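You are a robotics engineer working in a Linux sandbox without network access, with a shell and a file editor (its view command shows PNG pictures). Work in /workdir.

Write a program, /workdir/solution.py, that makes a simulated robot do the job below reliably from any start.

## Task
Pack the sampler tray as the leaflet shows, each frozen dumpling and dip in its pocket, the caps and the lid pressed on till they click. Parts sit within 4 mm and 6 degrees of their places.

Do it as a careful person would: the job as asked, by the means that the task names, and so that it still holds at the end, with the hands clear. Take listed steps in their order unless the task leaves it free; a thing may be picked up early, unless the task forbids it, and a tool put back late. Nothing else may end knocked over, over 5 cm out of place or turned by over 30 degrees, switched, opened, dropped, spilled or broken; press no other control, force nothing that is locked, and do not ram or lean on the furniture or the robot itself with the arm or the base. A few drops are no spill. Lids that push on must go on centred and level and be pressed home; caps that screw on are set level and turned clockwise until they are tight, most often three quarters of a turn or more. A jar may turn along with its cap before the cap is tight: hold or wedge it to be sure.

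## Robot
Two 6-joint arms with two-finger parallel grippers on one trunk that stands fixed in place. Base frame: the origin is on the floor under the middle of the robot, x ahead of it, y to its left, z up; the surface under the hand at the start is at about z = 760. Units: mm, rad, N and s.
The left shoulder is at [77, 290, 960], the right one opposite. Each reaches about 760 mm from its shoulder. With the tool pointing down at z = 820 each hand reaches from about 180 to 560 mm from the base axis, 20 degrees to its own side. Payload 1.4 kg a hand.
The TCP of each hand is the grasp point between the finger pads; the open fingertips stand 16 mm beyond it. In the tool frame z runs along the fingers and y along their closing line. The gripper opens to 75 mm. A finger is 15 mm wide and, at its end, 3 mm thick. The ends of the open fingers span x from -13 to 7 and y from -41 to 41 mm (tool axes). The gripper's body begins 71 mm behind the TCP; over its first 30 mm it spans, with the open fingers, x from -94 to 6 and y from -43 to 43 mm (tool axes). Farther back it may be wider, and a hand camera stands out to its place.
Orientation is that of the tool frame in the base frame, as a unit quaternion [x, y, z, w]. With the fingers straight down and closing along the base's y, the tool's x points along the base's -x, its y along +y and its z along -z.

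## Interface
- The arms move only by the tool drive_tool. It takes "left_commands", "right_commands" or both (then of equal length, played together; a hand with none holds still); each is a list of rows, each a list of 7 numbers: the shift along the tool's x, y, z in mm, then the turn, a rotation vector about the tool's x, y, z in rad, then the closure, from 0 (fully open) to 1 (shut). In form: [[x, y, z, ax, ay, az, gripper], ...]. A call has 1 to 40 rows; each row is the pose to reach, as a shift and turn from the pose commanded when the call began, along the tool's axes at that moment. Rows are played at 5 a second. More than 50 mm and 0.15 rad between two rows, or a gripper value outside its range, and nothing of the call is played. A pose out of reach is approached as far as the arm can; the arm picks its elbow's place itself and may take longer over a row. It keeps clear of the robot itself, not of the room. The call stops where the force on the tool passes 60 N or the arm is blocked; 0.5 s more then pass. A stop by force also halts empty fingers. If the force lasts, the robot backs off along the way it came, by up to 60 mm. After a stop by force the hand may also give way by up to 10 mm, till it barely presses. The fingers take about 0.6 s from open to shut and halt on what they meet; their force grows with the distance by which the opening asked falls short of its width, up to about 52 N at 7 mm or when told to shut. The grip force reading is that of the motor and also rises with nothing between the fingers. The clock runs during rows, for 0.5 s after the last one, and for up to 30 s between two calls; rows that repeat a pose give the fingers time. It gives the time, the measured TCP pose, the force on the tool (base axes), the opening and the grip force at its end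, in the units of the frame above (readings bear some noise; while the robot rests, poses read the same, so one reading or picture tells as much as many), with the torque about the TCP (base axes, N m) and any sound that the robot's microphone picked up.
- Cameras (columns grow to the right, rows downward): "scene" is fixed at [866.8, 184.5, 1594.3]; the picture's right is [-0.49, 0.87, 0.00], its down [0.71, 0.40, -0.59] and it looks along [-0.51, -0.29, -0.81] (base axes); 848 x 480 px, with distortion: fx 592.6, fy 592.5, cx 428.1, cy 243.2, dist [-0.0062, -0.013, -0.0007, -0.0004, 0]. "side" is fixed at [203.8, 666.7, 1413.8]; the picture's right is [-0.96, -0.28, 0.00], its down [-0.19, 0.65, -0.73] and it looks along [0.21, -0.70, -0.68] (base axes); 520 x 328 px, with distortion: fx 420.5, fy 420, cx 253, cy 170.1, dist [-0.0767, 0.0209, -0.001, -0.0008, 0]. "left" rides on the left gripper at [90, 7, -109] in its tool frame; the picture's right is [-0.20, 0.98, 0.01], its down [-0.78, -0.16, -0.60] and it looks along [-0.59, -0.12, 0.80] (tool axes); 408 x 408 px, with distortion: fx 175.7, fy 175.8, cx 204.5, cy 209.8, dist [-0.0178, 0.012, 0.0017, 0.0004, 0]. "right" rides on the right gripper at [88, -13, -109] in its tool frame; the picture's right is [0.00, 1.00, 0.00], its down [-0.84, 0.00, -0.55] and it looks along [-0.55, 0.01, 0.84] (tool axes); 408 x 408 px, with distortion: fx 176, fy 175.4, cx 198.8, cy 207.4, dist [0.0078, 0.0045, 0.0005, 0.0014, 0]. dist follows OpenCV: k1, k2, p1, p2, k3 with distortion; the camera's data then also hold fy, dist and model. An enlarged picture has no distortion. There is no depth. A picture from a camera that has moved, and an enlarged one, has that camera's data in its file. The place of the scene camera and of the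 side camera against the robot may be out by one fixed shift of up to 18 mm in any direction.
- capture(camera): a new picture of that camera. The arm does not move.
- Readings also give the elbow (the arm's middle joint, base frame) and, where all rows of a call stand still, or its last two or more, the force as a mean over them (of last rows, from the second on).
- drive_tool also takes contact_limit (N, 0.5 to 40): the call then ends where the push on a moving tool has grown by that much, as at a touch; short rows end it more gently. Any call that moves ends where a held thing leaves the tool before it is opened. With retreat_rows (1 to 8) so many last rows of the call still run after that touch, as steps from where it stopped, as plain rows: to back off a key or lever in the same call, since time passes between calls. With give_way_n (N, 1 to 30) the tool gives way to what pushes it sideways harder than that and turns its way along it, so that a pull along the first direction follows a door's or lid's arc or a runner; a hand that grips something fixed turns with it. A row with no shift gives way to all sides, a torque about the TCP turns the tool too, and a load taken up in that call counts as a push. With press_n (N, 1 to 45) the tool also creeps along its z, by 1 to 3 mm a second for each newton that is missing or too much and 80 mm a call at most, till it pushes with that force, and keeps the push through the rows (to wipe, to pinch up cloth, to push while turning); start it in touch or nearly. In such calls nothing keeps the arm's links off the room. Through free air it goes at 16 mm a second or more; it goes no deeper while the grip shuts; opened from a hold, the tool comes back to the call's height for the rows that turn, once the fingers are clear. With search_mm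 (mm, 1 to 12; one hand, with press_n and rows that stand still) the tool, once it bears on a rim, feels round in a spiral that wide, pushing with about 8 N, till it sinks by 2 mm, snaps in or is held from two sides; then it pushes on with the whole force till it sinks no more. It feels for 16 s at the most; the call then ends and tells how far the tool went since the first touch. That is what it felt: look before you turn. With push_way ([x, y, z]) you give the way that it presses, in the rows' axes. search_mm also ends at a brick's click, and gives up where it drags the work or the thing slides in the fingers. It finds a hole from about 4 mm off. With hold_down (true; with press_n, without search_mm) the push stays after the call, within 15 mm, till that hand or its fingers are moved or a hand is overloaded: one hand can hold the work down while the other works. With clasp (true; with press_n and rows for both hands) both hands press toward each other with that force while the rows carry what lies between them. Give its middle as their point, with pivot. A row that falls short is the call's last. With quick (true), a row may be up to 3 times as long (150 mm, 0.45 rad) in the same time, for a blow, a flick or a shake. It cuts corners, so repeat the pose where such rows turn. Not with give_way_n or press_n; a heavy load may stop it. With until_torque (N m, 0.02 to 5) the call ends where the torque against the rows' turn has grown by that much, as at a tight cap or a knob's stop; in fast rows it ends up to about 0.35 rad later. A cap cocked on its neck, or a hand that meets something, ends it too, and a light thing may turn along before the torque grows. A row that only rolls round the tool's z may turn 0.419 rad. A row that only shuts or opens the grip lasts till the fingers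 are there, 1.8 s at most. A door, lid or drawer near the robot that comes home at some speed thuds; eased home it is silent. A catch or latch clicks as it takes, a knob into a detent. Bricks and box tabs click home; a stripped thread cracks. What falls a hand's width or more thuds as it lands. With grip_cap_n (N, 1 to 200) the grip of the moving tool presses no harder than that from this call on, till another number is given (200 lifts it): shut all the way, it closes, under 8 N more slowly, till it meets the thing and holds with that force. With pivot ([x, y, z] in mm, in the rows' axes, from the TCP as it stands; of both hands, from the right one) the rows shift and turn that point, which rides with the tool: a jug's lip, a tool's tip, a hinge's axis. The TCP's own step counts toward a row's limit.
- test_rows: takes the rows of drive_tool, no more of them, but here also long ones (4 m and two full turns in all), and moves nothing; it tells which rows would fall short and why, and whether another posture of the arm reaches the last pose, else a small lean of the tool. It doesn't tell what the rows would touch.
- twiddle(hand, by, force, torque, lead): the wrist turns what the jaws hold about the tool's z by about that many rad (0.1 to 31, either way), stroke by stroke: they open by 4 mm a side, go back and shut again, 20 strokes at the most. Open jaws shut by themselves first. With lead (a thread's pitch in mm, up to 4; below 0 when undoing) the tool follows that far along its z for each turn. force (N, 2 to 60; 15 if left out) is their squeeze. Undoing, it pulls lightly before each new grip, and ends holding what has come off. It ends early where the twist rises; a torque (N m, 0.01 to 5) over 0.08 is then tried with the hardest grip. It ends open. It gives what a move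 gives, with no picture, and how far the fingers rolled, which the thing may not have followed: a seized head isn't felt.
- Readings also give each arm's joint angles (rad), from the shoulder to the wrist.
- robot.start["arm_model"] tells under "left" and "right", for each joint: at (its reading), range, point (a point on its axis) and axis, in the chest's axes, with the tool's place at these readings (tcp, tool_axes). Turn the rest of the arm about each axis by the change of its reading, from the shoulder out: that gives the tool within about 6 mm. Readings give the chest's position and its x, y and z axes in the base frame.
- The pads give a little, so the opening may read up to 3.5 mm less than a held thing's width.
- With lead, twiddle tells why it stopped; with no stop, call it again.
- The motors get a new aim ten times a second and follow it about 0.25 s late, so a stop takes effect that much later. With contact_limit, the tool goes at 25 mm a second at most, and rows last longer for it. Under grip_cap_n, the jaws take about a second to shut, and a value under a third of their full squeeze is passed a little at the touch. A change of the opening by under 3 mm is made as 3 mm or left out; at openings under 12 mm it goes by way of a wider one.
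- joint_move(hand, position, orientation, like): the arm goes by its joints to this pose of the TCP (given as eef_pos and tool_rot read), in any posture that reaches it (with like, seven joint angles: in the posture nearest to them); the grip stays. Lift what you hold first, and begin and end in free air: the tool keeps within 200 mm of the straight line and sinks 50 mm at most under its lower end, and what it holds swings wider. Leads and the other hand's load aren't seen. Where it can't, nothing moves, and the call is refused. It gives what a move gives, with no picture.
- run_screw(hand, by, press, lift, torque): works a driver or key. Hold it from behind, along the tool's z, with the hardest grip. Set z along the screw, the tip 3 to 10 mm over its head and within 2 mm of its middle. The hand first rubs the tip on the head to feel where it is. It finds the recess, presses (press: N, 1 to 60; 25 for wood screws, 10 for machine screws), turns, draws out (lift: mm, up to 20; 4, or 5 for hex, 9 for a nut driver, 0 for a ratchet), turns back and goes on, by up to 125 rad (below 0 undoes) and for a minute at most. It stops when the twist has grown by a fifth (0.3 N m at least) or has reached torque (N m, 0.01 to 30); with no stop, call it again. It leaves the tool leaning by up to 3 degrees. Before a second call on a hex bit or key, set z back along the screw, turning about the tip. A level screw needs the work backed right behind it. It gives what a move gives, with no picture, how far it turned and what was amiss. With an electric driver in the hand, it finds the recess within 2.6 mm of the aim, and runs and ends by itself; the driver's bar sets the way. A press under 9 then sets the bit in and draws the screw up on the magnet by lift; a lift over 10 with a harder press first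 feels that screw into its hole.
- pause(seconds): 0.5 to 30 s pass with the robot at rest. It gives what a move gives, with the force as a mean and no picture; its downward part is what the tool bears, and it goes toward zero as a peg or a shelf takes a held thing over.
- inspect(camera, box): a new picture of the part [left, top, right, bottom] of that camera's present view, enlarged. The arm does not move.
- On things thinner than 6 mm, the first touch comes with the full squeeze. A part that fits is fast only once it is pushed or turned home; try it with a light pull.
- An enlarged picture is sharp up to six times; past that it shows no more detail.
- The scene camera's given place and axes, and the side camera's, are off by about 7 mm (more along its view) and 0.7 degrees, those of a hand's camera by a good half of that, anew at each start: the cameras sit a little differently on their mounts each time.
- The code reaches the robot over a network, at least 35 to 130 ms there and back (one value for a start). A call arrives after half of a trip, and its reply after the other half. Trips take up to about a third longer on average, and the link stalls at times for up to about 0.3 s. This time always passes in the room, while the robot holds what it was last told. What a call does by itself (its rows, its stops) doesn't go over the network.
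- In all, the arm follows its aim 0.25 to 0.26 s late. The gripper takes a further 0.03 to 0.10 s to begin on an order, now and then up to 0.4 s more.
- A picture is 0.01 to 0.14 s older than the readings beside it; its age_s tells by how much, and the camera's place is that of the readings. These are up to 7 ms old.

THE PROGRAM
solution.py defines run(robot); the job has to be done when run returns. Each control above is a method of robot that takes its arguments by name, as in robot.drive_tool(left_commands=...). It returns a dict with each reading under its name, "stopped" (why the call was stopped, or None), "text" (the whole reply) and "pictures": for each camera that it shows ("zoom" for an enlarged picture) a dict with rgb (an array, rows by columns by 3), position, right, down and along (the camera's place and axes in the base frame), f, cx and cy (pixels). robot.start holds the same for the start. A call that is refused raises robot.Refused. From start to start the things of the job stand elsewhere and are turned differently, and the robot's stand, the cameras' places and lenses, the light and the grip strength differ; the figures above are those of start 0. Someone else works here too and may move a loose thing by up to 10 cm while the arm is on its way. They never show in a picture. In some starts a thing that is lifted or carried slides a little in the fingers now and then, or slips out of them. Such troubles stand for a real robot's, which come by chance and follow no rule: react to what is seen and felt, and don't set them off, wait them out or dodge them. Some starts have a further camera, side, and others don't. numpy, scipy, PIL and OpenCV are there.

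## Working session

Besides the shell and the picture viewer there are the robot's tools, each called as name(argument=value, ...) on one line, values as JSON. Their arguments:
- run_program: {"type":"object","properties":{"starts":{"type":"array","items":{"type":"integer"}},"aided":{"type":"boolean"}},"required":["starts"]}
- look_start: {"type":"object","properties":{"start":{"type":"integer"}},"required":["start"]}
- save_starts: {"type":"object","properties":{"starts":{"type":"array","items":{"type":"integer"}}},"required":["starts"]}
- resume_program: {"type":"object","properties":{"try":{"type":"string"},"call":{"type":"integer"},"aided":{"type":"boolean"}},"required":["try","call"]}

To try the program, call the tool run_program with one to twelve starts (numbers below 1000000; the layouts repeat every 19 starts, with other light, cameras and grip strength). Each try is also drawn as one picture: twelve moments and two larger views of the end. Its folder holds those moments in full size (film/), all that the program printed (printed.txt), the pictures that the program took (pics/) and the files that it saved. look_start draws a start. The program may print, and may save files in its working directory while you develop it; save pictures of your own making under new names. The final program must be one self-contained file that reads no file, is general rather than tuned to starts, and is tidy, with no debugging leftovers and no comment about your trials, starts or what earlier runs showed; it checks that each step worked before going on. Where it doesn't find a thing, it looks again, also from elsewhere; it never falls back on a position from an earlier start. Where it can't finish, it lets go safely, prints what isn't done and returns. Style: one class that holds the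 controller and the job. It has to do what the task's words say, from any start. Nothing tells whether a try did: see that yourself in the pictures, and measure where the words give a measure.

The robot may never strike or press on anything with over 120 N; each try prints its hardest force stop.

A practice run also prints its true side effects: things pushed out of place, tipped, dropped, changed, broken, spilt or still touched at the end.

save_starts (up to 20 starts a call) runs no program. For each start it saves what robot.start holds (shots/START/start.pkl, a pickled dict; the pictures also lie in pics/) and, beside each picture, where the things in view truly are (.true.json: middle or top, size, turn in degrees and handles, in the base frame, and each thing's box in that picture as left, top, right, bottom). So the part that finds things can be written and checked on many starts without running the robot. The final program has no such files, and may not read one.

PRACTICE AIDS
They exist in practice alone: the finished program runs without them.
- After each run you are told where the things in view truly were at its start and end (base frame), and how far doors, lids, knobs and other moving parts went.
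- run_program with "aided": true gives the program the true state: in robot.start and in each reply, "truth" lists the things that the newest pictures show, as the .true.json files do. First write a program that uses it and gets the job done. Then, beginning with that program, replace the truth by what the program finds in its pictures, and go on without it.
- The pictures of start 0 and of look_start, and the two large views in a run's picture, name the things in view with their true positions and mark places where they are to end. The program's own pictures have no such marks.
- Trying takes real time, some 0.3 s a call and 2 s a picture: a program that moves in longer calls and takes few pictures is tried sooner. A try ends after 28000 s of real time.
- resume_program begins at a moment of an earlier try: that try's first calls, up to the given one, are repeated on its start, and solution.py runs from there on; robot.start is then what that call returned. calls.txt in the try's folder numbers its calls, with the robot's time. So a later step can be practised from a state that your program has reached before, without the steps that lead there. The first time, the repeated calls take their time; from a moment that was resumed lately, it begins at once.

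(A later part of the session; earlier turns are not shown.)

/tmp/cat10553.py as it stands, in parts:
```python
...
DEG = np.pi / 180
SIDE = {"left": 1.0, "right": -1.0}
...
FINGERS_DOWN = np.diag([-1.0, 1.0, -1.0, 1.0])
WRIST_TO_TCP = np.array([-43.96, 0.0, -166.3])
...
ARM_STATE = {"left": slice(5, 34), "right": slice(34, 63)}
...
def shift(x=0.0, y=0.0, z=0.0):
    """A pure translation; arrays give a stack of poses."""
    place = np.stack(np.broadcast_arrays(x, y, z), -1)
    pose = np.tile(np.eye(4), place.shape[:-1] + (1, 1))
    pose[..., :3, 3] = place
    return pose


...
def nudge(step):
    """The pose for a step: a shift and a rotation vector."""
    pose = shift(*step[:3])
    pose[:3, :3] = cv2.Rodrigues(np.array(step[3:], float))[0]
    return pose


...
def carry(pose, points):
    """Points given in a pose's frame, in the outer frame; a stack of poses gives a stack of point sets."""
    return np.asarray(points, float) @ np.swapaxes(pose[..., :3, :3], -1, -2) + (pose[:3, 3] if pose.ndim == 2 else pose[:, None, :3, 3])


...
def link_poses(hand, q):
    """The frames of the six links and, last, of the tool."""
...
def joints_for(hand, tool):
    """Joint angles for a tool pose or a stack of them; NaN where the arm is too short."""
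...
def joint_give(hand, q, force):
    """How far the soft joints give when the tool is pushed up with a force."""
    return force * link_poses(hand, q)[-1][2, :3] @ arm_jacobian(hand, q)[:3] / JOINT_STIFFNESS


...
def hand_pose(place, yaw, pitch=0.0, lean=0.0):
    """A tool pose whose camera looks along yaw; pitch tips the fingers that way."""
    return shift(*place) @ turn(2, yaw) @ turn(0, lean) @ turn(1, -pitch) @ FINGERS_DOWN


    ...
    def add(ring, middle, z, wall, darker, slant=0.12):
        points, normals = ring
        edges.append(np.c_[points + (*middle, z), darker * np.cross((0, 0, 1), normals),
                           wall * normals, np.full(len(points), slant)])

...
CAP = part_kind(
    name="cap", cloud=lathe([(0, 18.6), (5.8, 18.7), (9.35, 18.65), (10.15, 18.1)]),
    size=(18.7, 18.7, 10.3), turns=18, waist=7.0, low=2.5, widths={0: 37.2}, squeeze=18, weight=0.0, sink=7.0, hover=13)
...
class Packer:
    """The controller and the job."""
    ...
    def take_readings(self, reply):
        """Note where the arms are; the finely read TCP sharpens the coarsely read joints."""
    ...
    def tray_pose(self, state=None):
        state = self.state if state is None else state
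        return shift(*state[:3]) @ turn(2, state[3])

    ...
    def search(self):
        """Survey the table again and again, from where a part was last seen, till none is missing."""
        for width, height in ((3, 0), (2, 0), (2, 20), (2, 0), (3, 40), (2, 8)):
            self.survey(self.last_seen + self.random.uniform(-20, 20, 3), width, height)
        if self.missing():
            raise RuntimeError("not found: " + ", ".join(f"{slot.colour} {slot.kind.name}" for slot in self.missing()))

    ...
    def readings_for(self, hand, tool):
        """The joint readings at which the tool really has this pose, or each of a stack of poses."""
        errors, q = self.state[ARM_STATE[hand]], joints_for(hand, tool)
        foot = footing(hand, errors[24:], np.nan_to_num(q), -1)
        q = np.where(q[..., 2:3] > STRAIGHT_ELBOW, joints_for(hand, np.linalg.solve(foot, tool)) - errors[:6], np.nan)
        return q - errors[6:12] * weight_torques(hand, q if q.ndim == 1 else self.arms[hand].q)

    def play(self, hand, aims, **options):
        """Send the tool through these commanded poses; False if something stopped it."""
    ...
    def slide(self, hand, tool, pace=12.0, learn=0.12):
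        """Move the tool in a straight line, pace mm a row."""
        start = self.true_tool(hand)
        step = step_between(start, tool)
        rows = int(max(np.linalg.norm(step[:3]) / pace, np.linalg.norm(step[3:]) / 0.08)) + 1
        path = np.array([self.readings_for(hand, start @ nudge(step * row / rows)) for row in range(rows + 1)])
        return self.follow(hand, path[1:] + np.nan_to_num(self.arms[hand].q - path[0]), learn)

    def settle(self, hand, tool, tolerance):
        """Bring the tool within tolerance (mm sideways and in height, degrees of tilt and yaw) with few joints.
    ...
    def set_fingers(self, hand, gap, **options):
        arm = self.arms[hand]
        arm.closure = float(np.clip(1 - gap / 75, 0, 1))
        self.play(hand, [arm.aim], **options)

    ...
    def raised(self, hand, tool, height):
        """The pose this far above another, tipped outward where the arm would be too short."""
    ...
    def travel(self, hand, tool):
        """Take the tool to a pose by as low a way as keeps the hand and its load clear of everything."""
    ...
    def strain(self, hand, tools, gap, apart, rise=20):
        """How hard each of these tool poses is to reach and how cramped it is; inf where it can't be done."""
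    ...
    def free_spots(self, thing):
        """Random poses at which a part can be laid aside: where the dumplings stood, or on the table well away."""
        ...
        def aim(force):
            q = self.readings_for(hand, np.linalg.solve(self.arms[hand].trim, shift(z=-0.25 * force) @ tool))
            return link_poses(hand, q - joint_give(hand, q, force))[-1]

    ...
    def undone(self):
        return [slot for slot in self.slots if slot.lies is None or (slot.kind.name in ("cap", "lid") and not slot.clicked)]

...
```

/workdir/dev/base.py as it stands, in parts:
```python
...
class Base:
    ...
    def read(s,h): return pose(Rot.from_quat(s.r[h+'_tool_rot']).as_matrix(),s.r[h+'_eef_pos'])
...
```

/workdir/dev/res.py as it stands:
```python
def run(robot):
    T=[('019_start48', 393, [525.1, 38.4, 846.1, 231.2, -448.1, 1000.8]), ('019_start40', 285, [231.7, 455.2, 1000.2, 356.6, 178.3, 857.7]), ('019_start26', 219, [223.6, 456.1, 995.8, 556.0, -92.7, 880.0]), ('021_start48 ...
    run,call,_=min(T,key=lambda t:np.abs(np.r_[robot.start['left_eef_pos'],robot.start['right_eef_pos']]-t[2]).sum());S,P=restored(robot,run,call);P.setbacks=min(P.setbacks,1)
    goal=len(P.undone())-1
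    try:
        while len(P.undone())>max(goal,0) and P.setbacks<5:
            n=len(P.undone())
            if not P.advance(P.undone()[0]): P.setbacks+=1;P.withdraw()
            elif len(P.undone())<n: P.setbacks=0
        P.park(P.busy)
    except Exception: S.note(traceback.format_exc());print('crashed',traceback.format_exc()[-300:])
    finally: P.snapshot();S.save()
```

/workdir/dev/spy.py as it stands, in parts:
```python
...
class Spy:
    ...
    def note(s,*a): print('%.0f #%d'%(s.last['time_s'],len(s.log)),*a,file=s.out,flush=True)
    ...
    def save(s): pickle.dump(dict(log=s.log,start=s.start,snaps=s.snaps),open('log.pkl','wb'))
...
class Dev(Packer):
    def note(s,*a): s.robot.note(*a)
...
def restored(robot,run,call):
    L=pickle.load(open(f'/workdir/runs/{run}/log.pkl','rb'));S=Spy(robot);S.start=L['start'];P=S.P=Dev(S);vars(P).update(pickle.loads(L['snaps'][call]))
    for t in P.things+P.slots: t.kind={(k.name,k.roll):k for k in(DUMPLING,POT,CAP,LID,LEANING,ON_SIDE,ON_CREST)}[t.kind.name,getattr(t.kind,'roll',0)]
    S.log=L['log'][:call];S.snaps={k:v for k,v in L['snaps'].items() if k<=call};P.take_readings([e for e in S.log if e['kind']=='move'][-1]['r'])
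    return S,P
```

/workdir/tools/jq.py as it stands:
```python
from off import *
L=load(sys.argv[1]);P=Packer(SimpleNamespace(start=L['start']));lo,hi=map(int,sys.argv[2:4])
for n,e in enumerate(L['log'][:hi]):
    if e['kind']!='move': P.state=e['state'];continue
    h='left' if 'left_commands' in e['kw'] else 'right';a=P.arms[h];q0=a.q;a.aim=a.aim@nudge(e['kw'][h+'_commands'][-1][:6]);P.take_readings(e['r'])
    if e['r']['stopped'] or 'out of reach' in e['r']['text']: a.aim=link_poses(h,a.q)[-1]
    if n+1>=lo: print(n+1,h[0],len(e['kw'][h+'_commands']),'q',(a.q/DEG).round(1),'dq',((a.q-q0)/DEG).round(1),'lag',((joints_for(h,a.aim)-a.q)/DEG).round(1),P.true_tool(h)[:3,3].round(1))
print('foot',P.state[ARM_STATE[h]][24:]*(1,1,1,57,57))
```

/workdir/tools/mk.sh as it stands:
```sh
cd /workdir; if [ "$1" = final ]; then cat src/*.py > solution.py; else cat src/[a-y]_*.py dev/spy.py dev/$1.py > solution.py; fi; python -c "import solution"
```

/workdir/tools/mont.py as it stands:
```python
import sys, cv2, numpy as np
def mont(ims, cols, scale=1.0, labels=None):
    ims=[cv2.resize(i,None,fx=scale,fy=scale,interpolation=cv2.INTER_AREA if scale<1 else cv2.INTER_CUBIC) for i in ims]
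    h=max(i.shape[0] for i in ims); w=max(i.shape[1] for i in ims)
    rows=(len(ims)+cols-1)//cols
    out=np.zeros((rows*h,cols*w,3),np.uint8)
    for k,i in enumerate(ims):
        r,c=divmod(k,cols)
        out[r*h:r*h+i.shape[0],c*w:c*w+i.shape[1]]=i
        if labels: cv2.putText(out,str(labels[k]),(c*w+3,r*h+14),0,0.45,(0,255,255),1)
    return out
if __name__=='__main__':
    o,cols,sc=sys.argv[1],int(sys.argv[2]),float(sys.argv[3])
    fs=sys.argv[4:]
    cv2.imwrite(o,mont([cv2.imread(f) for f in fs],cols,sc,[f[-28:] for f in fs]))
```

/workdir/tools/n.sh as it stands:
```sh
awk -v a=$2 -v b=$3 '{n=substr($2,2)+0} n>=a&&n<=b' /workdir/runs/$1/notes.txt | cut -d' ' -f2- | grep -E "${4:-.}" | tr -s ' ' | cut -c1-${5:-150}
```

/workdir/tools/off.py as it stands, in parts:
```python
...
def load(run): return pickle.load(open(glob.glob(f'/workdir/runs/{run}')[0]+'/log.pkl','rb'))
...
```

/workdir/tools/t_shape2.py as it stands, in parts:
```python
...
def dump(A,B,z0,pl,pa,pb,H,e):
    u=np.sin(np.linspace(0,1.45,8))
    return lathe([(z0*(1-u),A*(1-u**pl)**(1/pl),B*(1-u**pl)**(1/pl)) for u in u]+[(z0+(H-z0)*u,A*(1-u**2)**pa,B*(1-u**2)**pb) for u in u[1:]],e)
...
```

```bash
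cd /workdir/tools && cat > bias2.py <<'E'
from off import *
import glob,os
for d in sorted(sum([glob.glob(f'/workdir/runs/{r}*') for r in sys.argv[1:]],[])):
  run=os.path.basename(d)
  try: L=load(run)
  except Exception: continue
  P=Packer(SimpleNamespace(start=L['start']));R={h:[] for h in SIDE};bad=set()
  for n,e in enumerate(L['log']):
    if e['kind']!='move': P.state=e['state'];continue
    h='left' if 'left_commands' in e['kw'] else 'right';a=P.arms[h];q0=a.q;rows=e['kw'][h+'_commands'];a.aim=a.aim@nudge(rows[-1][:6]);P.take_readings(e['r'])
    if e['r']['stopped'] or 'out of reach' in e['r']['text']: bad.add(h)
    if h in bad or abs(a.q[2]-q0[2])<.3*DEG or np.linalg.norm(e['r'][h+'_wrist_force'])>9: continue
    lag=(joints_for(h,a.aim)-a.q)[2]-np.sign(a.q[2]-q0[2])*.6*DEG
    R[h].append((a.q[2]/DEG,lag*130*np.sin(a.q[2]-.24)))
  for h in SIDE:
    r=np.array(R[h]);out=''
    for lo,hi in((20,40),(40,50),(50,60),(60,75),(75,170)):
      m=r[(r[:,0]>lo)&(r[:,0]<=hi),1];out+=' | %3d %5.1f %4.1f'%(len(m),np.median(m),1.48*np.median(np.abs(m-np.median(m)))) if len(m) else ' |'+' '*15
    print(run,h[0],'%6.1f'%P.state[ARM_STATE[h]][24],out)
E
python bias2.py 026
```

```text
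026_start58 l    0.4  |  11   0.8  1.1 |  32   0.6  1.1 |  43   0.5  1.2 |  32   0.0  1.3 |  78  -0.3  0.8
026_start58 r    2.5  |   6   1.0  0.6 |   6   0.1  0.4 |  20  -0.3  0.8 |  39   0.1  1.3 |  33  -0.3  0.9
026_start59 l    5.5  |   5   0.0  0.4 |   5  -0.5  0.8 |   7   0.6  0.5 |  24  -0.4  0.9 |  39  -0.7  0.8
026_start59 r    5.4  |  10   0.6  1.0 |  16   0.3  0.9 |  17   0.2  0.9 |  38  -0.1  1.0 | 121  -0.2  0.7
026_start60 l   10.2  |   1  -1.2  0.0 |  22  -0.2  1.3 |  14  -0.4  1.1 |  19  -0.4  0.9 |  52  -0.6  0.9
026_start60 r   16.5  |                |  12  -0.6  0.6 |  25  -0.3  1.8 |  36  -0.6  1.0 |  83  -1.1  0.9
026_start62 l  -21.4  |  42   1.4  1.1 | 138   2.1  0.7 |  24   0.8  1.0 |   7  -0.1  0.3 |  97  -0.1  0.5
026_start62 r  -13.7  |                |   1  -0.7  0.0 |   8   0.2  0.7 |   5  -0.3  0.7 |  21  -0.6  0.9
026_start63 l   -9.4  |  16  -0.3  1.6 |  22  -0.7  0.9 |  21   0.5  1.5 |  20  -0.6  2.4 |  48  -0.3  0.8
026_start63 r   -2.7  |   1   1.4  0.0 |  11   1.0  1.1 |   5   0.4  1.4 |  30   0.4  1.2 | 112  -0.1  1.0
026_start64 l    1.1  |   5   1.2  0.2 |  23  -1.1  0.8 |  32  -0.1  1.2 |  34  -0.5  0.9 |  54  -0.6  1.0
026_start64 r  -20.1  |  28   0.5  0.9 |  19  -0.5  0.9 |  16  -0.0  1.1 |  49  -0.3  1.1 |  62  -0.6  1.0
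026_start66 l   -0.1  |   1   1.7  0.0 |                |  10   0.6  0.9 |  29  -0.0  0.9 |  21  -0.6  1.1
026_start66 r   12.3  |   2  -0.4  1.4 |  18  -0.2  1.4 |  37   0.0  1.1 |  52  -0.7  1.1 |  99  -0.7  0.9
026_start67 l    2.4  |   1   1.0  0.0 |  20  -0.1  0.9 |  30  -0.0  0.7 |  28  -0.2  0.6 |  64  -0.3  0.6
026_start67 r   -1.2  |  12   0.2  1.3 |   6  -0.9  0.3 |  11  -0.2  1.2 |  17  -1.1  0.7 |  47  -0.8  0.7
026_start68 l   -5.1  |   1  -0.2  0.0 |   2   0.8  0.5 |   5  -0.2  1.0 |  10   0.2  1.0 |  53  -0.3  0.6
026_start68 r    3.2  |                |   7  -0.3  0.6 |  21  -0.2  1.0 |  19  -0.3  0.5 | 147  -0.5  0.6
026_start69 l    5.0  |  12   1.1  0.6 |  11   0.7  1.0 |  21   0.2  1.7 |  46  -0.7  1.3 |  34  -0.9  1.4
026_start69 r   10.4  |  11   0.9  0.2 |  39   1.4  1.0 |  32   0.3  1.4 |  54   0.1  1.7 |  72  -0.4  0.9
026_start71 l    7.0  |   1  -0.4  0.0 |   8  -0.6  1.1 |   4   0.4  1.2 |   8   0.0  1.1 |  14  -0.7  0.9
026_start71 r    9.0  |                |   3   0.7  0.5 |   7   0.1  1.3 |   8  -0.7  0.5 |  31  -0.6  0.4
026_start72 l   11.9  |  11   1.2  0.2 |  19   0.2  1.2 |  34   0.4  1.0 |  23   0.0  1.0 |  39  -0.5  1.1
026_start72 r    7.2  |  21   0.5  1.2 |  57   0.3  1.2 |  31   0.1  1.0 |  49  -0.4  1.3 |  54  -0.4  0.8
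```

```bash
cd /workdir/tools && cat > bias3.py <<'E'
from off import *
import glob,os
D=[]
for d in sorted(sum([glob.glob(f'/workdir/runs/{r}*') for r in sys.argv[1:]],[])):
  run=os.path.basename(d);L=load(run)
  P=Packer(SimpleNamespace(start=L['start']));R={h:[] for h in SIDE};bad=set()
  for n,e in enumerate(L['log']):
    if e['kind']!='move': P.state=e['state'];continue
    h='left' if 'left_commands' in e['kw'] else 'right';a=P.arms[h];q0=a.q;rows=e['kw'][h+'_commands'];a.aim=a.aim@nudge(rows[-1][:6]);P.take_readings(e['r'])
    if e['r']['stopped'] or 'out of reach' in e['r']['text']: bad.add(h)
    if h in bad: continue
    R[h].append(np.r_[n,len(rows),e['r']['time_s'],a.gap,a.q,a.q-q0,joints_for(h,a.aim)-a.q,e['r'][h+'_wrist_force']])
  D+=[(run,h,np.array(R[h])) for h in SIDE]
pickle.dump(D,open('/tmp/lag.pkl','wb'))
E
python bias3.py 026; cat > bias4.py <<'E'
from off import *
D=pickle.load(open('/tmp/lag.pkl','rb'))
for k in (1,2,3,5,10):
  X=[]
  for run,h,R in D:
    q,dq,lag=R[:,4:10],R[:,10:16],R[:,16:22]
    res=(lag[:,2]-np.sign(dq[:,2])*.6*DEG)*130*np.sin(q[:,2]-.24);ok=(np.abs(dq[:,2])>.2*DEG)&(q[:,2]<65*DEG)
    for i in range(len(R)-k):
      if ok[i] and ok[i+k]: X.append((res[i],res[i+k],np.abs(q[i]-q[i+k]).max()/DEG,np.sign(dq[i,2]*dq[i+k,2])))
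  X=np.array(X);s=''
  for m in (X[:,2]<3,(X[:,2]<3)&(X[:,3]<0),(X[:,2]>3)&(X[:,2]<10),X[:,2]>10): s+=' | %d r=%.2f sd %.2f diff %.2f'%(m.sum(),np.corrcoef(X[m,:2].T)[0,1],X[m,0].std(),(X[m,0]-X[m,1]).std())
  print(k,s)
E
python bias4.py
```

```text
1  | 419 r=0.60 sd 1.56 diff 1.39 | 128 r=0.10 sd 1.71 diff 2.13 | 246 r=0.36 sd 1.28 diff 1.31 | 230 r=0.06 sd 1.03 diff 1.54
2  | 338 r=0.55 sd 1.55 diff 1.46 | 103 r=-0.18 sd 1.46 diff 2.08 | 239 r=0.24 sd 1.44 diff 1.65 | 232 r=0.14 sd 1.17 diff 1.54
3  | 276 r=0.50 sd 1.47 diff 1.58 | 104 r=-0.06 sd 1.42 diff 2.02 | 236 r=0.31 sd 1.65 diff 1.75 | 232 r=0.02 sd 1.12 diff 1.64
5  | 185 r=0.27 sd 1.38 diff 1.93 | 64 r=-0.22 sd 1.33 diff 2.25 | 247 r=0.38 sd 1.46 diff 1.55 | 250 r=-0.02 sd 1.29 diff 1.76
10  | 90 r=0.57 sd 1.35 diff 1.29 | 28 r=-0.13 sd 1.16 diff 1.83 | 151 r=0.43 sd 1.41 diff 1.65 | 361 r=0.13 sd 1.12 diff 1.63
```

```bash
cd /workdir/tools && sh n.sh 026_start62 640 712 . 150 | grep -v creep | head -60; python jq.py 026_start62 667 679; ls ../runs/026_start62 | grep -v "^v0"
```

```text
#642 settle 2 [-0.8 -0.2 -0.3 -0.9 -0.3 -0.4] 
#652 tray sup 0.69 shown 0.24 sur 2.8 [ 0.4 -0.7 -0.9 0.1 0.1 -0.3] 
#652 held_whitecap sup 0.88 shown 0.72 sur 0.3 [ 0. 0.1 0. -0.1 0.8 0. ] sc 0.00 fit-true [0. 0.3 0.2] yaw -0 tilt 0
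#656 settle 3 [-0.1 -0.1 0.2 -0.6 -0. 0.2] 
#664 opened [ 0.31 -0.08 -2.92 -9.34 1.53 0.04]
#666 tray sup 0.66 shown 0.28 sur 1.2 [ 0.6 -0.2 -0.2 -0.1 0.1 -0.1] 
#666 check_slot_whitecap sup 0.85 shown 1.00 sur 1.0 [-1.1 -0.5 1.9 -0.6 0.3 -0. ] sc 0.86 fit-true [-0.2 0.9 0.5] yaw -0 tilt 0
#666 check white cap 0.85 [-1.1 -0.52 1.93 -0.6 0.31 -0. ]
#666 STEP 11 white cap
#668 tray sup 0.70 shown 0.32 sur 1.7 [-0.4 1.5 -0.2 -0. 0. 0.1] 
#671 settle 1 [0.3 0. 0.3 0. 0. 0. ] 
#673 press 6 [ 0.73 0.11 -1.6 ] [-1.3, 0.0, 4.6] False
#674 press 12 [ 0.24 0.15 -3.4 ] [0.8, 0.0, 12.1] False
#675 press 18 [-1.95 0.99 -6.28] [-1.3, 0.8, 17.9] False
#676 press 24 [-3.76 1.87 -9.69] [-3.4, 1.7, 21.6] False
#677 press 30 [ -6.03 2.9 -17.08] [-0.3, 0.7, 27.9] False
#678 TEXT stopped in row 3 (left hand): the arm was blocked (hand on something outside); the commanded pose is now the measured one ['stopped in row 3
#678 press 36 [10.26 -4.7 7.42] [-4.2, 2.2, 1.2] False
#681 tray sup 0.73 shown 0.32 sur 1.6 [ 0.7 -0.7 -0.2 -0.1 0. -0.3] 
#681 check_slot_whitecap sup 0.84 shown 1.00 sur 0.7 [-0.1 -0.4 1.4 -0.3 -0.2 -0. ] sc 0.84 fit-true [-0.5 1. -0. ] yaw -0 tilt 0
#681 check white cap 0.84 [-0.12 -0.43 1.45 -0.28 -0.16 -0. ]
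#681 SETBACK
#681 STEP 11 white cap
#684 REGAIN [37.82 -2.57 19.61 0.34 7.37 0.36]
#685 tray sup 0.74 shown 0.39 sur 4.6 [-2. -1.5 -0.6 0. -0.1 -0.6] 
#693 settle 6 [-0.2 -0.5 -0.3 0.2 -1.4 0.2] 
#695 press 6 [-3.85 1.43 -0.43] [2.7, -1.1, 5.9] False
#696 press 12 [-4.68 1.9 -1.83] [-1.0, 0.3, 8.6] False
#697 press 18 [-5.72 2.57 -4.21] [-0.2, 0.2, 14.2] False
#698 press 24 [-8.83 3.47 -8.3 ] [-1.8, 0.4, 20.7] False
#699 press 30 [-11.4 4.76 -16.22] [-2.3, -0.6, 26.9] False
#700 TEXT stopped in row 3 (left hand): the arm was blocked (hand on something outside); the commanded pose is now the measured one ['stopped in row 3
#700 press 36 [-0.86 -0.22 2.39] [-4.5, 2.7, -0.2] False
#703 tray sup 0.67 shown 0.37 sur 5.0 [ 4.8 1.4 1. 0.1 -0.4 -0.1] 
#703 check_slot_whitecap sup 0.88 shown 1.00 sur 0.7 [ 1.3 0.6 1.1 -0.3 0.8 -0. ] sc 0.83 fit-true [-0. -0. -0.3] yaw -0 tilt 0
#703 check white cap 0.88 [ 1.34 0.61 1.15 -0.3 0.78 -0. ]
#706 REGAIN [18.33 -1.2 16.38 2.4 4.42 -2.32]
#708 tray sup 0.62 shown 0.52 sur 2.1 [ 2. 0.6 0.5 0. -0.1 0.2] 
#708 tray sup 0.62 shown 0.52 sur 1.0 [ 2.1 0.6 0.5 -0. -0. 0.2] 
#708 check_slot_whitecap sup 0.93 shown 1.00 sur 0.7 [ 0.9 0.3 1.3 -0. 0.6 -0. ] sc 0.99 fit-true [-0.4 0.3 -0.1] yaw -0 tilt 0
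#708 check white cap 0.93 [ 0.91 0.26 1.3 -0.01 0.6 -0. ]
#711 tray sup 0.61 shown 0.15 sur 1.7 [ 0.2 0.2 0.4 0.1 0. -0.4] 
#711 tray sup 0.60 shown 0.15 sur 1.1 [ 0.1 0.5 0.4 0.1 0. -0.5] 
#711 check_slot_whitecap sup 0.95 shown 1.00 sur 0.9 [ 0.8 -0.7 1.6 -0.6 1.1 -0. ] sc 0.93 fit-true [-1.1 -0.3 0.1] yaw -0 tilt 0
#711 check white cap 0.95 [ 0.82 -0.7 1.59 -0.63 1.14 -0. ]
667 l 7 q [25.  67.4 34.9 47.6 91.4 -2.9] dq [ 2.6  1.1 -5.9  6.   9.1 -1.8] lag [-0.1  0.1  2.  -1.9 -0.2 -0.3] [609.4  46.9 838.3]
669 l 1 q [25.  68.  36.6 45.8 91.4 -3.1] dq [-0.   0.6  1.7 -1.9 -0.  -0.2] lag [-0.1 -0.5  0.4 -0.  -0.1 -0.1] [608.4  47.3 825.8]
670 l 2 q [25.2 68.4 38.  43.1 91.8 -2.9] dq [ 0.2  0.4  1.4 -2.7  0.4  0.2] lag [ 0.1  0.4  1.2 -0.8  0.2  0.2] [610.9  45.2 817.8]
671 l 2 q [25.1 68.6 38.  43.4 91.4 -2.9] dq [-0.1  0.1 -0.   0.3 -0.4 -0. ] lag [ 0.   0.2  1.2 -0.4 -0.1 -0. ] [609.4  45.1 815.8]
672 l 2 q [25.  68.9 38.  42.8 91.6 -2.8] dq [-0.   0.4 -0.  -0.6  0.2  0.1] lag [-0.1  0.3  2.1 -1.7  0.3  0.2] [610.7  44.9 813.1]
673 l 3 q [25.1 69.3 37.7 42.9 91.6 -2.9] dq [ 0.1  0.4 -0.3  0.1  0.  -0.1] lag [-0.   1.8  2.8  2.1 -0.3  0.1] [610.2  45.2 809.6]
674 l 3 q [25.1 69.6 37.5 43.2 91.5 -2.9] dq [ 0.   0.3 -0.3  0.3 -0.1 -0. ] lag [-0.1  4.1  4.6  4.4 -0.4  0.2] [609.7  45.2 807.8]
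675 l 3 q [25.1 69.  39.4 41.9 91.5 -3. ] dq [-0.  -0.6  2.  -1.3  0.  -0.1] lag [-0.   7.3  4.2  8.3 -0.6  0.3] [607.5  46.  804.9]
676 l 3 q [25.1 69.4 39.3 42.4 91.5 -3. ] dq [ 0.   0.4 -0.2  0.5  0.   0. ] lag [-0.   9.6  6.  10.4 -0.8  0.4] [605.7  46.9 801.5]
677 l 3 q [25.1 69.9 39.6 42.2 91.5 -3. ] dq [-0.   0.6  0.3 -0.2 -0.  -0. ] lag [-0.  11.6  7.2 13.1 -1.   0.4] [603.4  47.9 794.1]
678 l 3 q [25.  67.9 40.1 38.3 91.7 -2.6] dq [-0.1 -2.   0.5 -3.9  0.2  0.4] lag [ 0.  0. -0. -0.  0. -0.] [619.7  40.3 818.6]
679 l 3 q [25.1 68.9 32.9 51.8 91.2 -3.2] dq [ 0.1  1.  -7.2 13.5 -0.4 -0.6] lag [ 0.1 -3.   3.3 -5.1  0.   0. ] [598.5  50.4 828.1]
foot [-21.4   -0.15   2.17  -0.03  -1.52]
calls.txt
film
film.png
log.pkl
notes.txt
pics
printed.txt
solution.py
```

```bash
cd /workdir/tools && cat > prs.py <<'E'
from off import *
import glob,os,re
for d in sorted(sum([glob.glob(f'/workdir/runs/{r}*') for r in sys.argv[1:]],[])):
  run=os.path.basename(d)
  if not os.path.exists(d+'/notes.txt'): continue
  N=open(d+'/notes.txt').read().split('\n');C={};step=''
  for i,l in enumerate(N):
    if 'STEP' in l: step=l.split()[-1]
    m=re.search(r'#(\d+) press (\d+) (.*)',l)
    if m and ' press ' not in N[i+1] and not('TEXT' in N[i+1] and ' press ' in N[i+2]): C[int(m[1])]=(step,m[2],m[3].split()[-1])
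  if not C: continue
  try: L=load(run)
  except Exception: continue
  P=Packer(SimpleNamespace(start=L['start']))
  for n,e in enumerate(L['log']):
    if e['kind']!='move': P.state=e['state'];continue
    h='left' if 'left_commands' in e['kw'] else 'right';a=P.arms[h];a.aim=a.aim@nudge(e['kw'][h+'_commands'][-1][:6]);P.take_readings(e['r'])
    if n+1 in C and (int(C[n+1][1])>=30 or C[n+1][2]=='False'): print(run,*C[n+1],'F',e['r'][h+'_wrist_force'][2],'q3 %.0f'%(a.q[2]/DEG),'lag',((joints_for(h,a.aim)-a.q)/DEG).round(0)[1:5],'cart %.0f'%np.linalg.norm((a.aim-link_poses(h,a.q)[-1])[:3,3]),'STOP' if e['r']['stopped'] else '')
    if e['r']['stopped'] or 'out of reach' in e['r']['text']: a.aim=link_poses(h,a.q)[-1]
E
ls ../runs | cut -c1-3 | uniq -c | tr '\n' ' '; python prs.py 026 019 018 017 2>&1 | tail -50
```

```text
      1 002       2 003       1 004       1 005      12 006       2 007       2 008       1 009       1 010       1 011       3 012       1 013       4 014       1 015      10 016      12 017      10 018      12 019       1 020       1 021       1 022       1 023       1 024       1 025      12 026 017_start13 lid 30 True F 29.4 q3 70 lag [10.  6.  6. -0.] cart 129 
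017_start2 cap 30 True F 28.7 q3 84 lag [ 8.  5. -2. -0.] cart 88 
017_start20 lid 36 True F 33.3 q3 61 lag [13.  7. 11. -0.] cart 182 
017_start24 lid 36 True F 36.5 q3 62 lag [13.  8.  7. -0.] cart 159 
017_start3 cap 42 True F 38.6 q3 68 lag [13.  7.  2.  0.] cart 159 
017_start3 cap 42 True F 39.1 q3 86 lag [12.  6. -2. -0.] cart 121 
017_start3 lid 42 True F 39.9 q3 67 lag [13.  7.  2. -0.] cart 156 
017_start53 cap 36 False F 7.5 q3 62 lag [16.  7. 20.  0.] cart 260 STOP
017_start8 cap 36 True F 34.2 q3 72 lag [11.  6.  4. -0.] cart 144 
017_start8 cap 36 True F 32.1 q3 81 lag [10.  5. -2. -0.] cart 105 
017_start8 lid 36 True F 32.6 q3 70 lag [11.  6. -2. -0.] cart 112 
018_start53 cap 36 True F 0.9 q3 61 lag [16.  7. 21.  0.] cart 262 STOP
019_start16 lid 36 True F 35.2 q3 99 lag [10.  6.  1. -0.] cart 101 
019_start24 lid 36 True F 35.1 q3 47 lag [12.  7.  2. -0.] cart 140 
019_start37 cap 42 True F 44.2 q3 102 lag [11.  6.  1.  0.] cart 117 
019_start37 cap 36 True F 35.3 q3 119 lag [8. 5. 0. 1.] cart 82 
019_start4 lid 36 True F 35.0 q3 96 lag [ 9.  6. -0. -1.] cart 102 
019_start43 cap 36 True F 0.5 q3 37 lag [17.  6. 20.  0.] cart 249 STOP
019_start46 cap 30 True F 26.8 q3 86 lag [ 8.  5.  0. -0.] cart 96 
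019_start46 lid 36 True F 34.8 q3 76 lag [11.  6.  1. -1.] cart 121 
019_start53 cap 30 True F 27.4 q3 46 lag [11.  6. 11.  0.] cart 176 
019_start53 cap 42 True F 38.4 q3 50 lag [14.  7.  4.  0.] cart 178 
019_start9 lid 42 True F 40.2 q3 82 lag [12.  7.  1. -0.] cart 137 
026_start58 lid 36 True F 33.6 q3 46 lag [13.  6.  7.  0.] cart 162 
026_start60 cap 36 True F 31.9 q3 68 lag [11.  6.  5.  0.] cart 148 
026_start60 cap 36 True F 32.4 q3 92 lag [10.  6.  5.  0.] cart 127 
026_start60 lid 36 True F 33.7 q3 66 lag [11.  7.  5.  1.] cart 146 
026_start62 cap 36 False F 1.2 q3 40 lag [16.  8. 20. -1.] cart 266 STOP
026_start62 cap 36 False F -0.2 q3 43 lag [18. -1. 18. -1.] cart 211 STOP
026_start63 cap 36 True F 35.0 q3 82 lag [10.  6.  0. -0.] cart 116 
026_start63 cap 36 True F 35.6 q3 101 lag [ 9.  6. -0. -0.] cart 98 
026_start63 lid 36 True F 34.3 q3 72 lag [11.  7. -0. -0.] cart 124 
026_start64 cap 36 True F 33.6 q3 42 lag [12.  7.  0.  0.] cart 146 
026_start64 cap 36 True F 34.5 q3 65 lag [11.  6. -4.  1.] cart 119 
026_start68 cap 42 True F 39.8 q3 106 lag [10.  7.  2. -0.] cart 115 
026_start68 cap 36 True F 30.6 q3 123 lag [ 7.  5.  2. -0.] cart 82 
026_start68 lid 36 True F 33.2 q3 105 lag [ 9.  6.  1. -0.] cart 97 
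026_start71 lid 30 True F 28.7 q3 95 lag [ 8.  5.  2. -0.] cart 91 
026_start72 cap 30 True F 26.6 q3 45 lag [11.  6. 12.  0.] cart 181 
```

```bash
cd /workdir && cat tools/mkres.py && cat > dev/x7.py <<'E'
def run(robot):
    S,P=restored(robot,'026_start62',666);hand='left';arm=P.arms[hand]
    def pose_for(top,w=15):
        yaws, pitches = np.array(list(product(range(-90, 91, 10), range(8, 45, 2)))).T * DEG
        tools = hand_pose(top, yaws, pitches) @ shift(-4.5, 0, -16)
        levers = np.linalg.norm((carry(tools @ FINGERS_DOWN, [(0, 0, 60) - WRIST_TO_TCP])[:, 0] - top)[:, :2], axis=1)
        return tools[(P.strain(hand, tools, 0, None, 8) + ((levers-w) / 15) ** 2).argmin()]
    def rep(tag): S.note(tag,'lag',((joints_for(hand,arm.aim)-arm.q)/DEG).round(1),'cart %.0f'%np.linalg.norm((arm.aim-link_poses(hand,arm.q)[-1])[:3,3]),P.reply[hand+'_wrist_force'],P.clicks)
    def test(top,w,plan,**o):
        tool=pose_for(top,w)
        def aim(force):
            q = P.readings_for(hand, np.linalg.solve(arm.trim, shift(z=-0.25 * force) @ tool))
            return link_poses(hand, q - joint_give(hand, q, force))[-1]
        P.travel(hand,P.raised(hand,tool,75));P.set_fingers(hand,0,grip_cap_n=20);P.slide(hand,shift(z=5)@tool);P.settle(hand,shift(z=5)@tool,(1,1.5,2,3));P.slide(hand,shift(z=-2)@tool,learn=0)
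        for fs in plan:
            ok=P.play(hand,[aim(f) for f in fs],**o);rep(fs)
            if not ok: S.note(P.reply['text'][:600]);break
        if ok: P.play(hand,[aim(f) for f in np.linspace(fs[-1],0,6)])
        P.slide(hand,P.raised(hand,tool,45),learn=0)
    try:
        cap=[t for t in P.things if t.kind is CAP][0];sp=P.free_spots(cap)[:,:3,3];sp=sp[sp[:,2]<P.table+1];r=np.hypot(sp[:,0]-60,sp[:,1]-300);S.note(r.round())
        spot=sp[np.abs(r-520).argmin()];S.note(spot)
        slow=[[f-3,f,f,f] for f in (6,12,18,24,27,30,33,36,39,42,45,48,51,54)]
        test(spot,0,slow);test(spot,110,slow)
        slot=P.undone()[0];top=carry(P.tray_pose() @ slot.lies, (0, 0, slot.kind.size[2] * P.scale))
        test(top,0,[[6,12,18,24,24]]+[[(f+24)/2,f,f,(f+24)/2,24,24] for f in (32,36,40,44,48)])
    except Exception: S.note(traceback.format_exc());print('crashed',traceback.format_exc()[-300:])
    finally: S.save()
E
sh tools/mk.sh x7
```

```text
import sys,pickle,os
T=[]
for a in sys.argv[2:]:
    r,s,c=a.split(':');run='%03d_start%s'%(int(r),s);L=pickle.load(open(f'/workdir/runs/{run}/log.pkl','rb'));e=[e for e in L['log'][:int(c)] if e['kind']=='move'][-1]['r']
    assert int(c) in L['snaps'];T.append((run,int(c),list(e['left_eef_pos'])+list(e['right_eef_pos'])))
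open('/workdir/dev/res.py','w').write('''def run(robot):
    T=%r
    run,call,_=min(T,key=lambda t:np.abs(np.r_[robot.start['left_eef_pos'],robot.start['right_eef_pos']]-t[2]).sum());S,P=restored(robot,run,call);P.setbacks=min(P.setbacks,1)
    goal=len(P.undone())-%s
    try:
        while len(P.undone())>max(goal,0) and P.setbacks<5:
            n=len(P.undone())
            if not P.advance(P.undone()[0]): P.setbacks+=1;P.withdraw()
            elif len(P.undone())<n: P.setbacks=0
        P.park(P.busy)
    except Exception: S.note(traceback.format_exc());print('crashed',traceback.format_exc()[-300:])
    finally: P.snapshot();S.save()
'''%(T,sys.argv[1]))
os.system('sh /workdir/tools/mk.sh res')
```

resume_program(try="026_start62", call=666, aided=true)

```text
start 62: the program ran to its end; ended at 1006 s after 60 calls; force stops 0; side effects: none; picture: runs/027_start62/film.png
truly, at the start (base frame, mm): black sampler tray middle [518.0, 83.0, 762.0], turned -40.0 degrees; frozen white dumpling middle [225.0, 361.0, 775.0], turned -14.0 degrees; frozen white dumpling middle [337.0, 273.0, 775.0], turned -85.0 degrees; frozen white dumpling middle [255.0, 417.0, 775.0], turned 35.0 degrees; frozen green dumpling middle [295.0, 233.0, 775.0], turned 36.0 degrees; frozen green dumpling middle [313.0, 330.0, 775.0], turned 153.0 degrees; frozen green dumpling middle [407.0, 282.0, 775.0], turned -168.0 degrees; frozen purple dumpling middle [317.0, 441.0, 775.0], turned 130.0 degrees; frozen purple dumpling middle [373.0, 356.0, 775.0], turned -48.0 degrees; frozen purple dumpling middle [264.0, 293.0, 775.0], turned -43.0 degrees; red dip pot middle [393.0, -48.0, 769.0], turned 134.0 degrees; yellow dip pot middle [333.0, 127.0, 769.0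], turned 123.0 degrees; white pot cap middle [416.0, -131.0, 761.0], turned -18.0 degrees; white pot cap middle [282.0, 120.0, 761.0], turned -93.0 degrees; clear sampler lid middle [656.0, -209.0, 786.0], turned -35.0 degrees; frozen dumpling tray middle [303.0, 339.0, 762.0], turned -63.0 degrees
truly, at the end (base frame, mm): black sampler tray middle [536.0, 76.0, 762.0], turned -41.0 degrees; frozen white dumpling middle [447.0, 98.0, 776.0], turned -41.0 degrees; frozen white dumpling middle [590.0, 82.0, 776.0], turned -41.0 degrees; frozen white dumpling middle [518.0, 91.0, 776.0], turned -41.0 degrees; frozen green dumpling middle [475.0, 130.0, 776.0], turned -41.0 degrees; frozen green dumpling middle [547.0, 121.0, 776.0], turned 139.0 degrees; frozen green dumpling middle [536.0, 21.0, 776.0], turned 139.0 degrees; frozen purple dumpling middle [564.0, 51.0, 776.0], turned 139.0 degrees; frozen purple dumpling middle [502.0, 161.0, 776.0], turned -41.0 degrees; frozen purple dumpling middle [493.0, 59.0, 776.0], turned -41.0 degrees; red dip pot middle [583.0, -6.0, 774.0], turned 152.0 degrees; yellow dip pot middle [621.0, 39.0, 774.0], turned 109.0 degrees; white pot cap middle [416.0, -131.0, 761.0], turned -18.0 degrees; white pot cap middle [621.0, 39.0, 787.0], turned 26.0 degrees; clear sampler lid middle [656.0, -209.0, 786.0], turned -35.0 degrees; dumpling middle [735.0, 150.0, 768.0]
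```

```bash
cd /workdir && cut -c1-420 runs/027_start62/notes.txt | grep -v "^left_\|^right_\|^chest\|^time"
```

```text
912 #666 [588. 560. 663. 431. 635. 346. 607. 626. 610. 463. 578. 479. 388. 480. 478. 530. 486. 589. 355. 504. 401. 598. 554. 446. 537. 551. 525. 466. 383. 305. 631. 550. 398. 335. 576. 307. 615. 579. 597.
 496. 480. 413. 531. 447. 435. 596. 390. 528. 503. 569. 464. 614. 555. 355. 617. 371. 595. 506. 528. 342. 462. 577. 479. 285. 522.]
912 #666 [401.62 -94.49 758.29]
922 #670     settle 1 [ 0.1  0.6  0.1  0.2  0.4 -0.1] 
925 #672 [3, 6, 6, 6] lag [-0.1  1.6  2.6 -1.1 -0.   0.1] cart 29 [1.9, -1.2, 7.7] 0
926 #673 [9, 12, 12, 12] lag [ 0.   3.9  3.3 -1.   0.   0.1] cart 54 [1.2, -0.2, 14.0] 0
928 #674 [15, 18, 18, 18] lag [-0.   6.4  3.9 -0.9 -0.1  0.2] cart 80 [-1.8, 2.4, 16.9] 0
929 #675 [21, 24, 24, 24] lag [ 0.   8.4  5.4 -1.5  0.1  0.1] cart 105 [-0.9, 1.7, 23.6] 0
931 #676 [24, 27, 27, 27] lag [ 0.   9.6  5.4 -1.4 -0.   0.1] cart 116 [-1.5, 1.6, 26.9] 0
932 #677 [27, 30, 30, 30] lag [ 0.  10.2  5.7 -1.4 -0.   0.2] cart 124 [-2.3, 2.1, 29.0] 0
934 #678 [30, 33, 33, 33] lag [ 0.  11.4  6.2 -1.5 -0.   0.2] cart 137 [-1.1, 1.8, 32.4] 0
935 #679 [33, 36, 36, 36] lag [-0.  12.3  7.1 -1.9 -0.   0.2] cart 150 [-2.0, 2.6, 34.9] 0
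937 #680 [36, 39, 39, 39] lag [-0.  13.4  7.6 -2.  -0.   0.2] cart 162 [-3.3, 4.2, 38.4] 0
938 #681 [39, 42, 42, 42] lag [-0.  14.5  8.2 -2.2 -0.1  0.3] cart 175 [-2.3, 3.3, 41.4] 0
940 #682 [42, 45, 45, 45] lag [-0.  15.7  8.5 -2.1 -0.1  0.3] cart 187 [-2.2, 3.6, 44.0] 0
941 #683 [45, 48, 48, 48] lag [ 0.  16.7  9.2 -2.4 -0.1  0.3] cart 200 [-3.6, 1.5, 47.2] 0
943 #684 [48, 51, 51, 51] lag [ 0.  17.8  9.6 -2.5 -0.1  0.3] cart 212 [-1.1, 2.1, 51.3] 0
944 #685 TEXT stopped in row 4 (left hand): the arm was blocked (hand on something outside); the commanded pose is now the measured one ['stopped in row 4 (left hand): the arm was blocked (hand on something outside); the commanded pose is now the measured one'] ['stops so far']
944 #685 [51, 54, 54, 54] lag [ 0.  0. -0.  0.  0. -0.] cart 0 [-2.3, 3.2, 1.7] 0
944 #685 time_s: 943.9
951 #689 REGAIN [27.21 -2.92 19.09  0.44  4.5   0.1 ]
958 #695     settle 4 [ 0.4  0.7 -0.2  0.7  0.6  0.1] 
961 #697 [3, 6, 6, 6] lag [0.2 2.7 1.3 1.6 0.3 0.3] cart 40 [-2.2, 1.1, 7.6] 0
962 #698 [9, 12, 12, 12] lag [0.2 5.  2.5 4.6 0.3 0.3] cart 80 [-0.7, 1.3, 9.5] 0
964 #699 [15, 18, 18, 18] lag [0.1 7.4 3.6 7.7 0.2 0.4] cart 118 [-1.2, 3.9, 17.1] 0
965 #700 [21, 24, 24, 24] lag [ 0.2  9.6  4.7 10.4  0.2  0.6] cart 153 [-3.1, 3.9, 25.0] 0
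966 #701 [24, 27, 27, 27] lag [ 0.2 10.3  5.1 11.9  0.2  0.7] cart 166 [-2.2, 2.4, 26.3] 0
968 #702 [27, 30, 30, 30] lag [ 0.1 11.5  5.6 13.4  0.1  0.9] cart 184 [-1.7, 4.3, 30.7] 0
969 #703 [30, 33, 33, 33] lag [ 0.3 12.6  6.5 14.6  0.2  0.9] cart 202 [-1.9, 4.4, 33.4] 0
971 #704 [33, 36, 36, 36] lag [ 0.2 13.8  7.1 16.   0.   0.9] cart 219 [-2.7, 4.4, 35.2] 0
973 #705 TEXT stopped in row 4 (left hand): the arm was blocked (hand on something outside); the commanded pose is now the measured one ['stopped in row 4 (left hand): the arm was blocked (hand on something outside); the commanded pose is now the measured one'] ['stops so far']
973 #705 [36, 39, 39, 39] lag [ 0. -0.  0. -0.  0.  0.] cart 0 [-0.8, 0.8, 0.8] 0
973 #705 time_s: 972.8
978 #708 TEXT None ["left hand out of reach, approached as far as the arm can: row 1 (row 1: the arm can't take that pose from this posture; short by 14.0 mm and 0.07 rad)"] ['stops so far']
980 #709 REGAIN [-0.16 -1.11 -0.38  0.68 -0.2   0.33]
990 #718     settle 7 [-0.6  0.   0.3 -0.2 -0.3 -0.1] 
992 #720 [6, 12, 18, 24, 24] lag [-0.  10.4  4.3 11.  -0.8  0. ] cart 162 [-0.9, -0.1, 23.3] 0
994 #721 [28.0, 32, 32, 28.0, 24, 24] lag [-0.1 10.2  4.7 10.8 -0.9 -0.2] cart 162 [-4.2, 1.3, 22.8] 0
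996 #722 TEXT None ['heard: snap'] ['heard', 'stops so far']
996 #722 [30.0, 36, 36, 30.0, 24, 24] lag [-0.1 10.2  4.4 11.2 -0.9 -0.3] cart 162 [-2.9, 2.4, 23.3] 1
999 #723 [32.0, 40, 40, 32.0, 24, 24] lag [-0.1 10.   4.8 10.9 -0.9 -0.4] cart 162 [-1.8, 0.6, 24.1] 1
1002 #724 [34.0, 44, 44, 34.0, 24, 24] lag [-0.  10.1  4.6 11.2 -0.9 -0.4] cart 162 [-0.2, 0.0, 24.6] 1
1003 #725 TEXT stopped in row 6 (left hand): the arm was blocked (hand on something outside); the commanded pose is now the measured one ['stopped in row 6 (left hand): the arm was blocked (hand on something outside); the commanded pose is now the measured one'] ['stops so far']
1003 #725 [36.0, 48, 48, 36.0, 24, 24] lag [ 0.  0. -0.  0.  0. -0.] cart 0 [-2.1, 1.3, 3.7] 1
1003 #725 time_s: 1003.4
```

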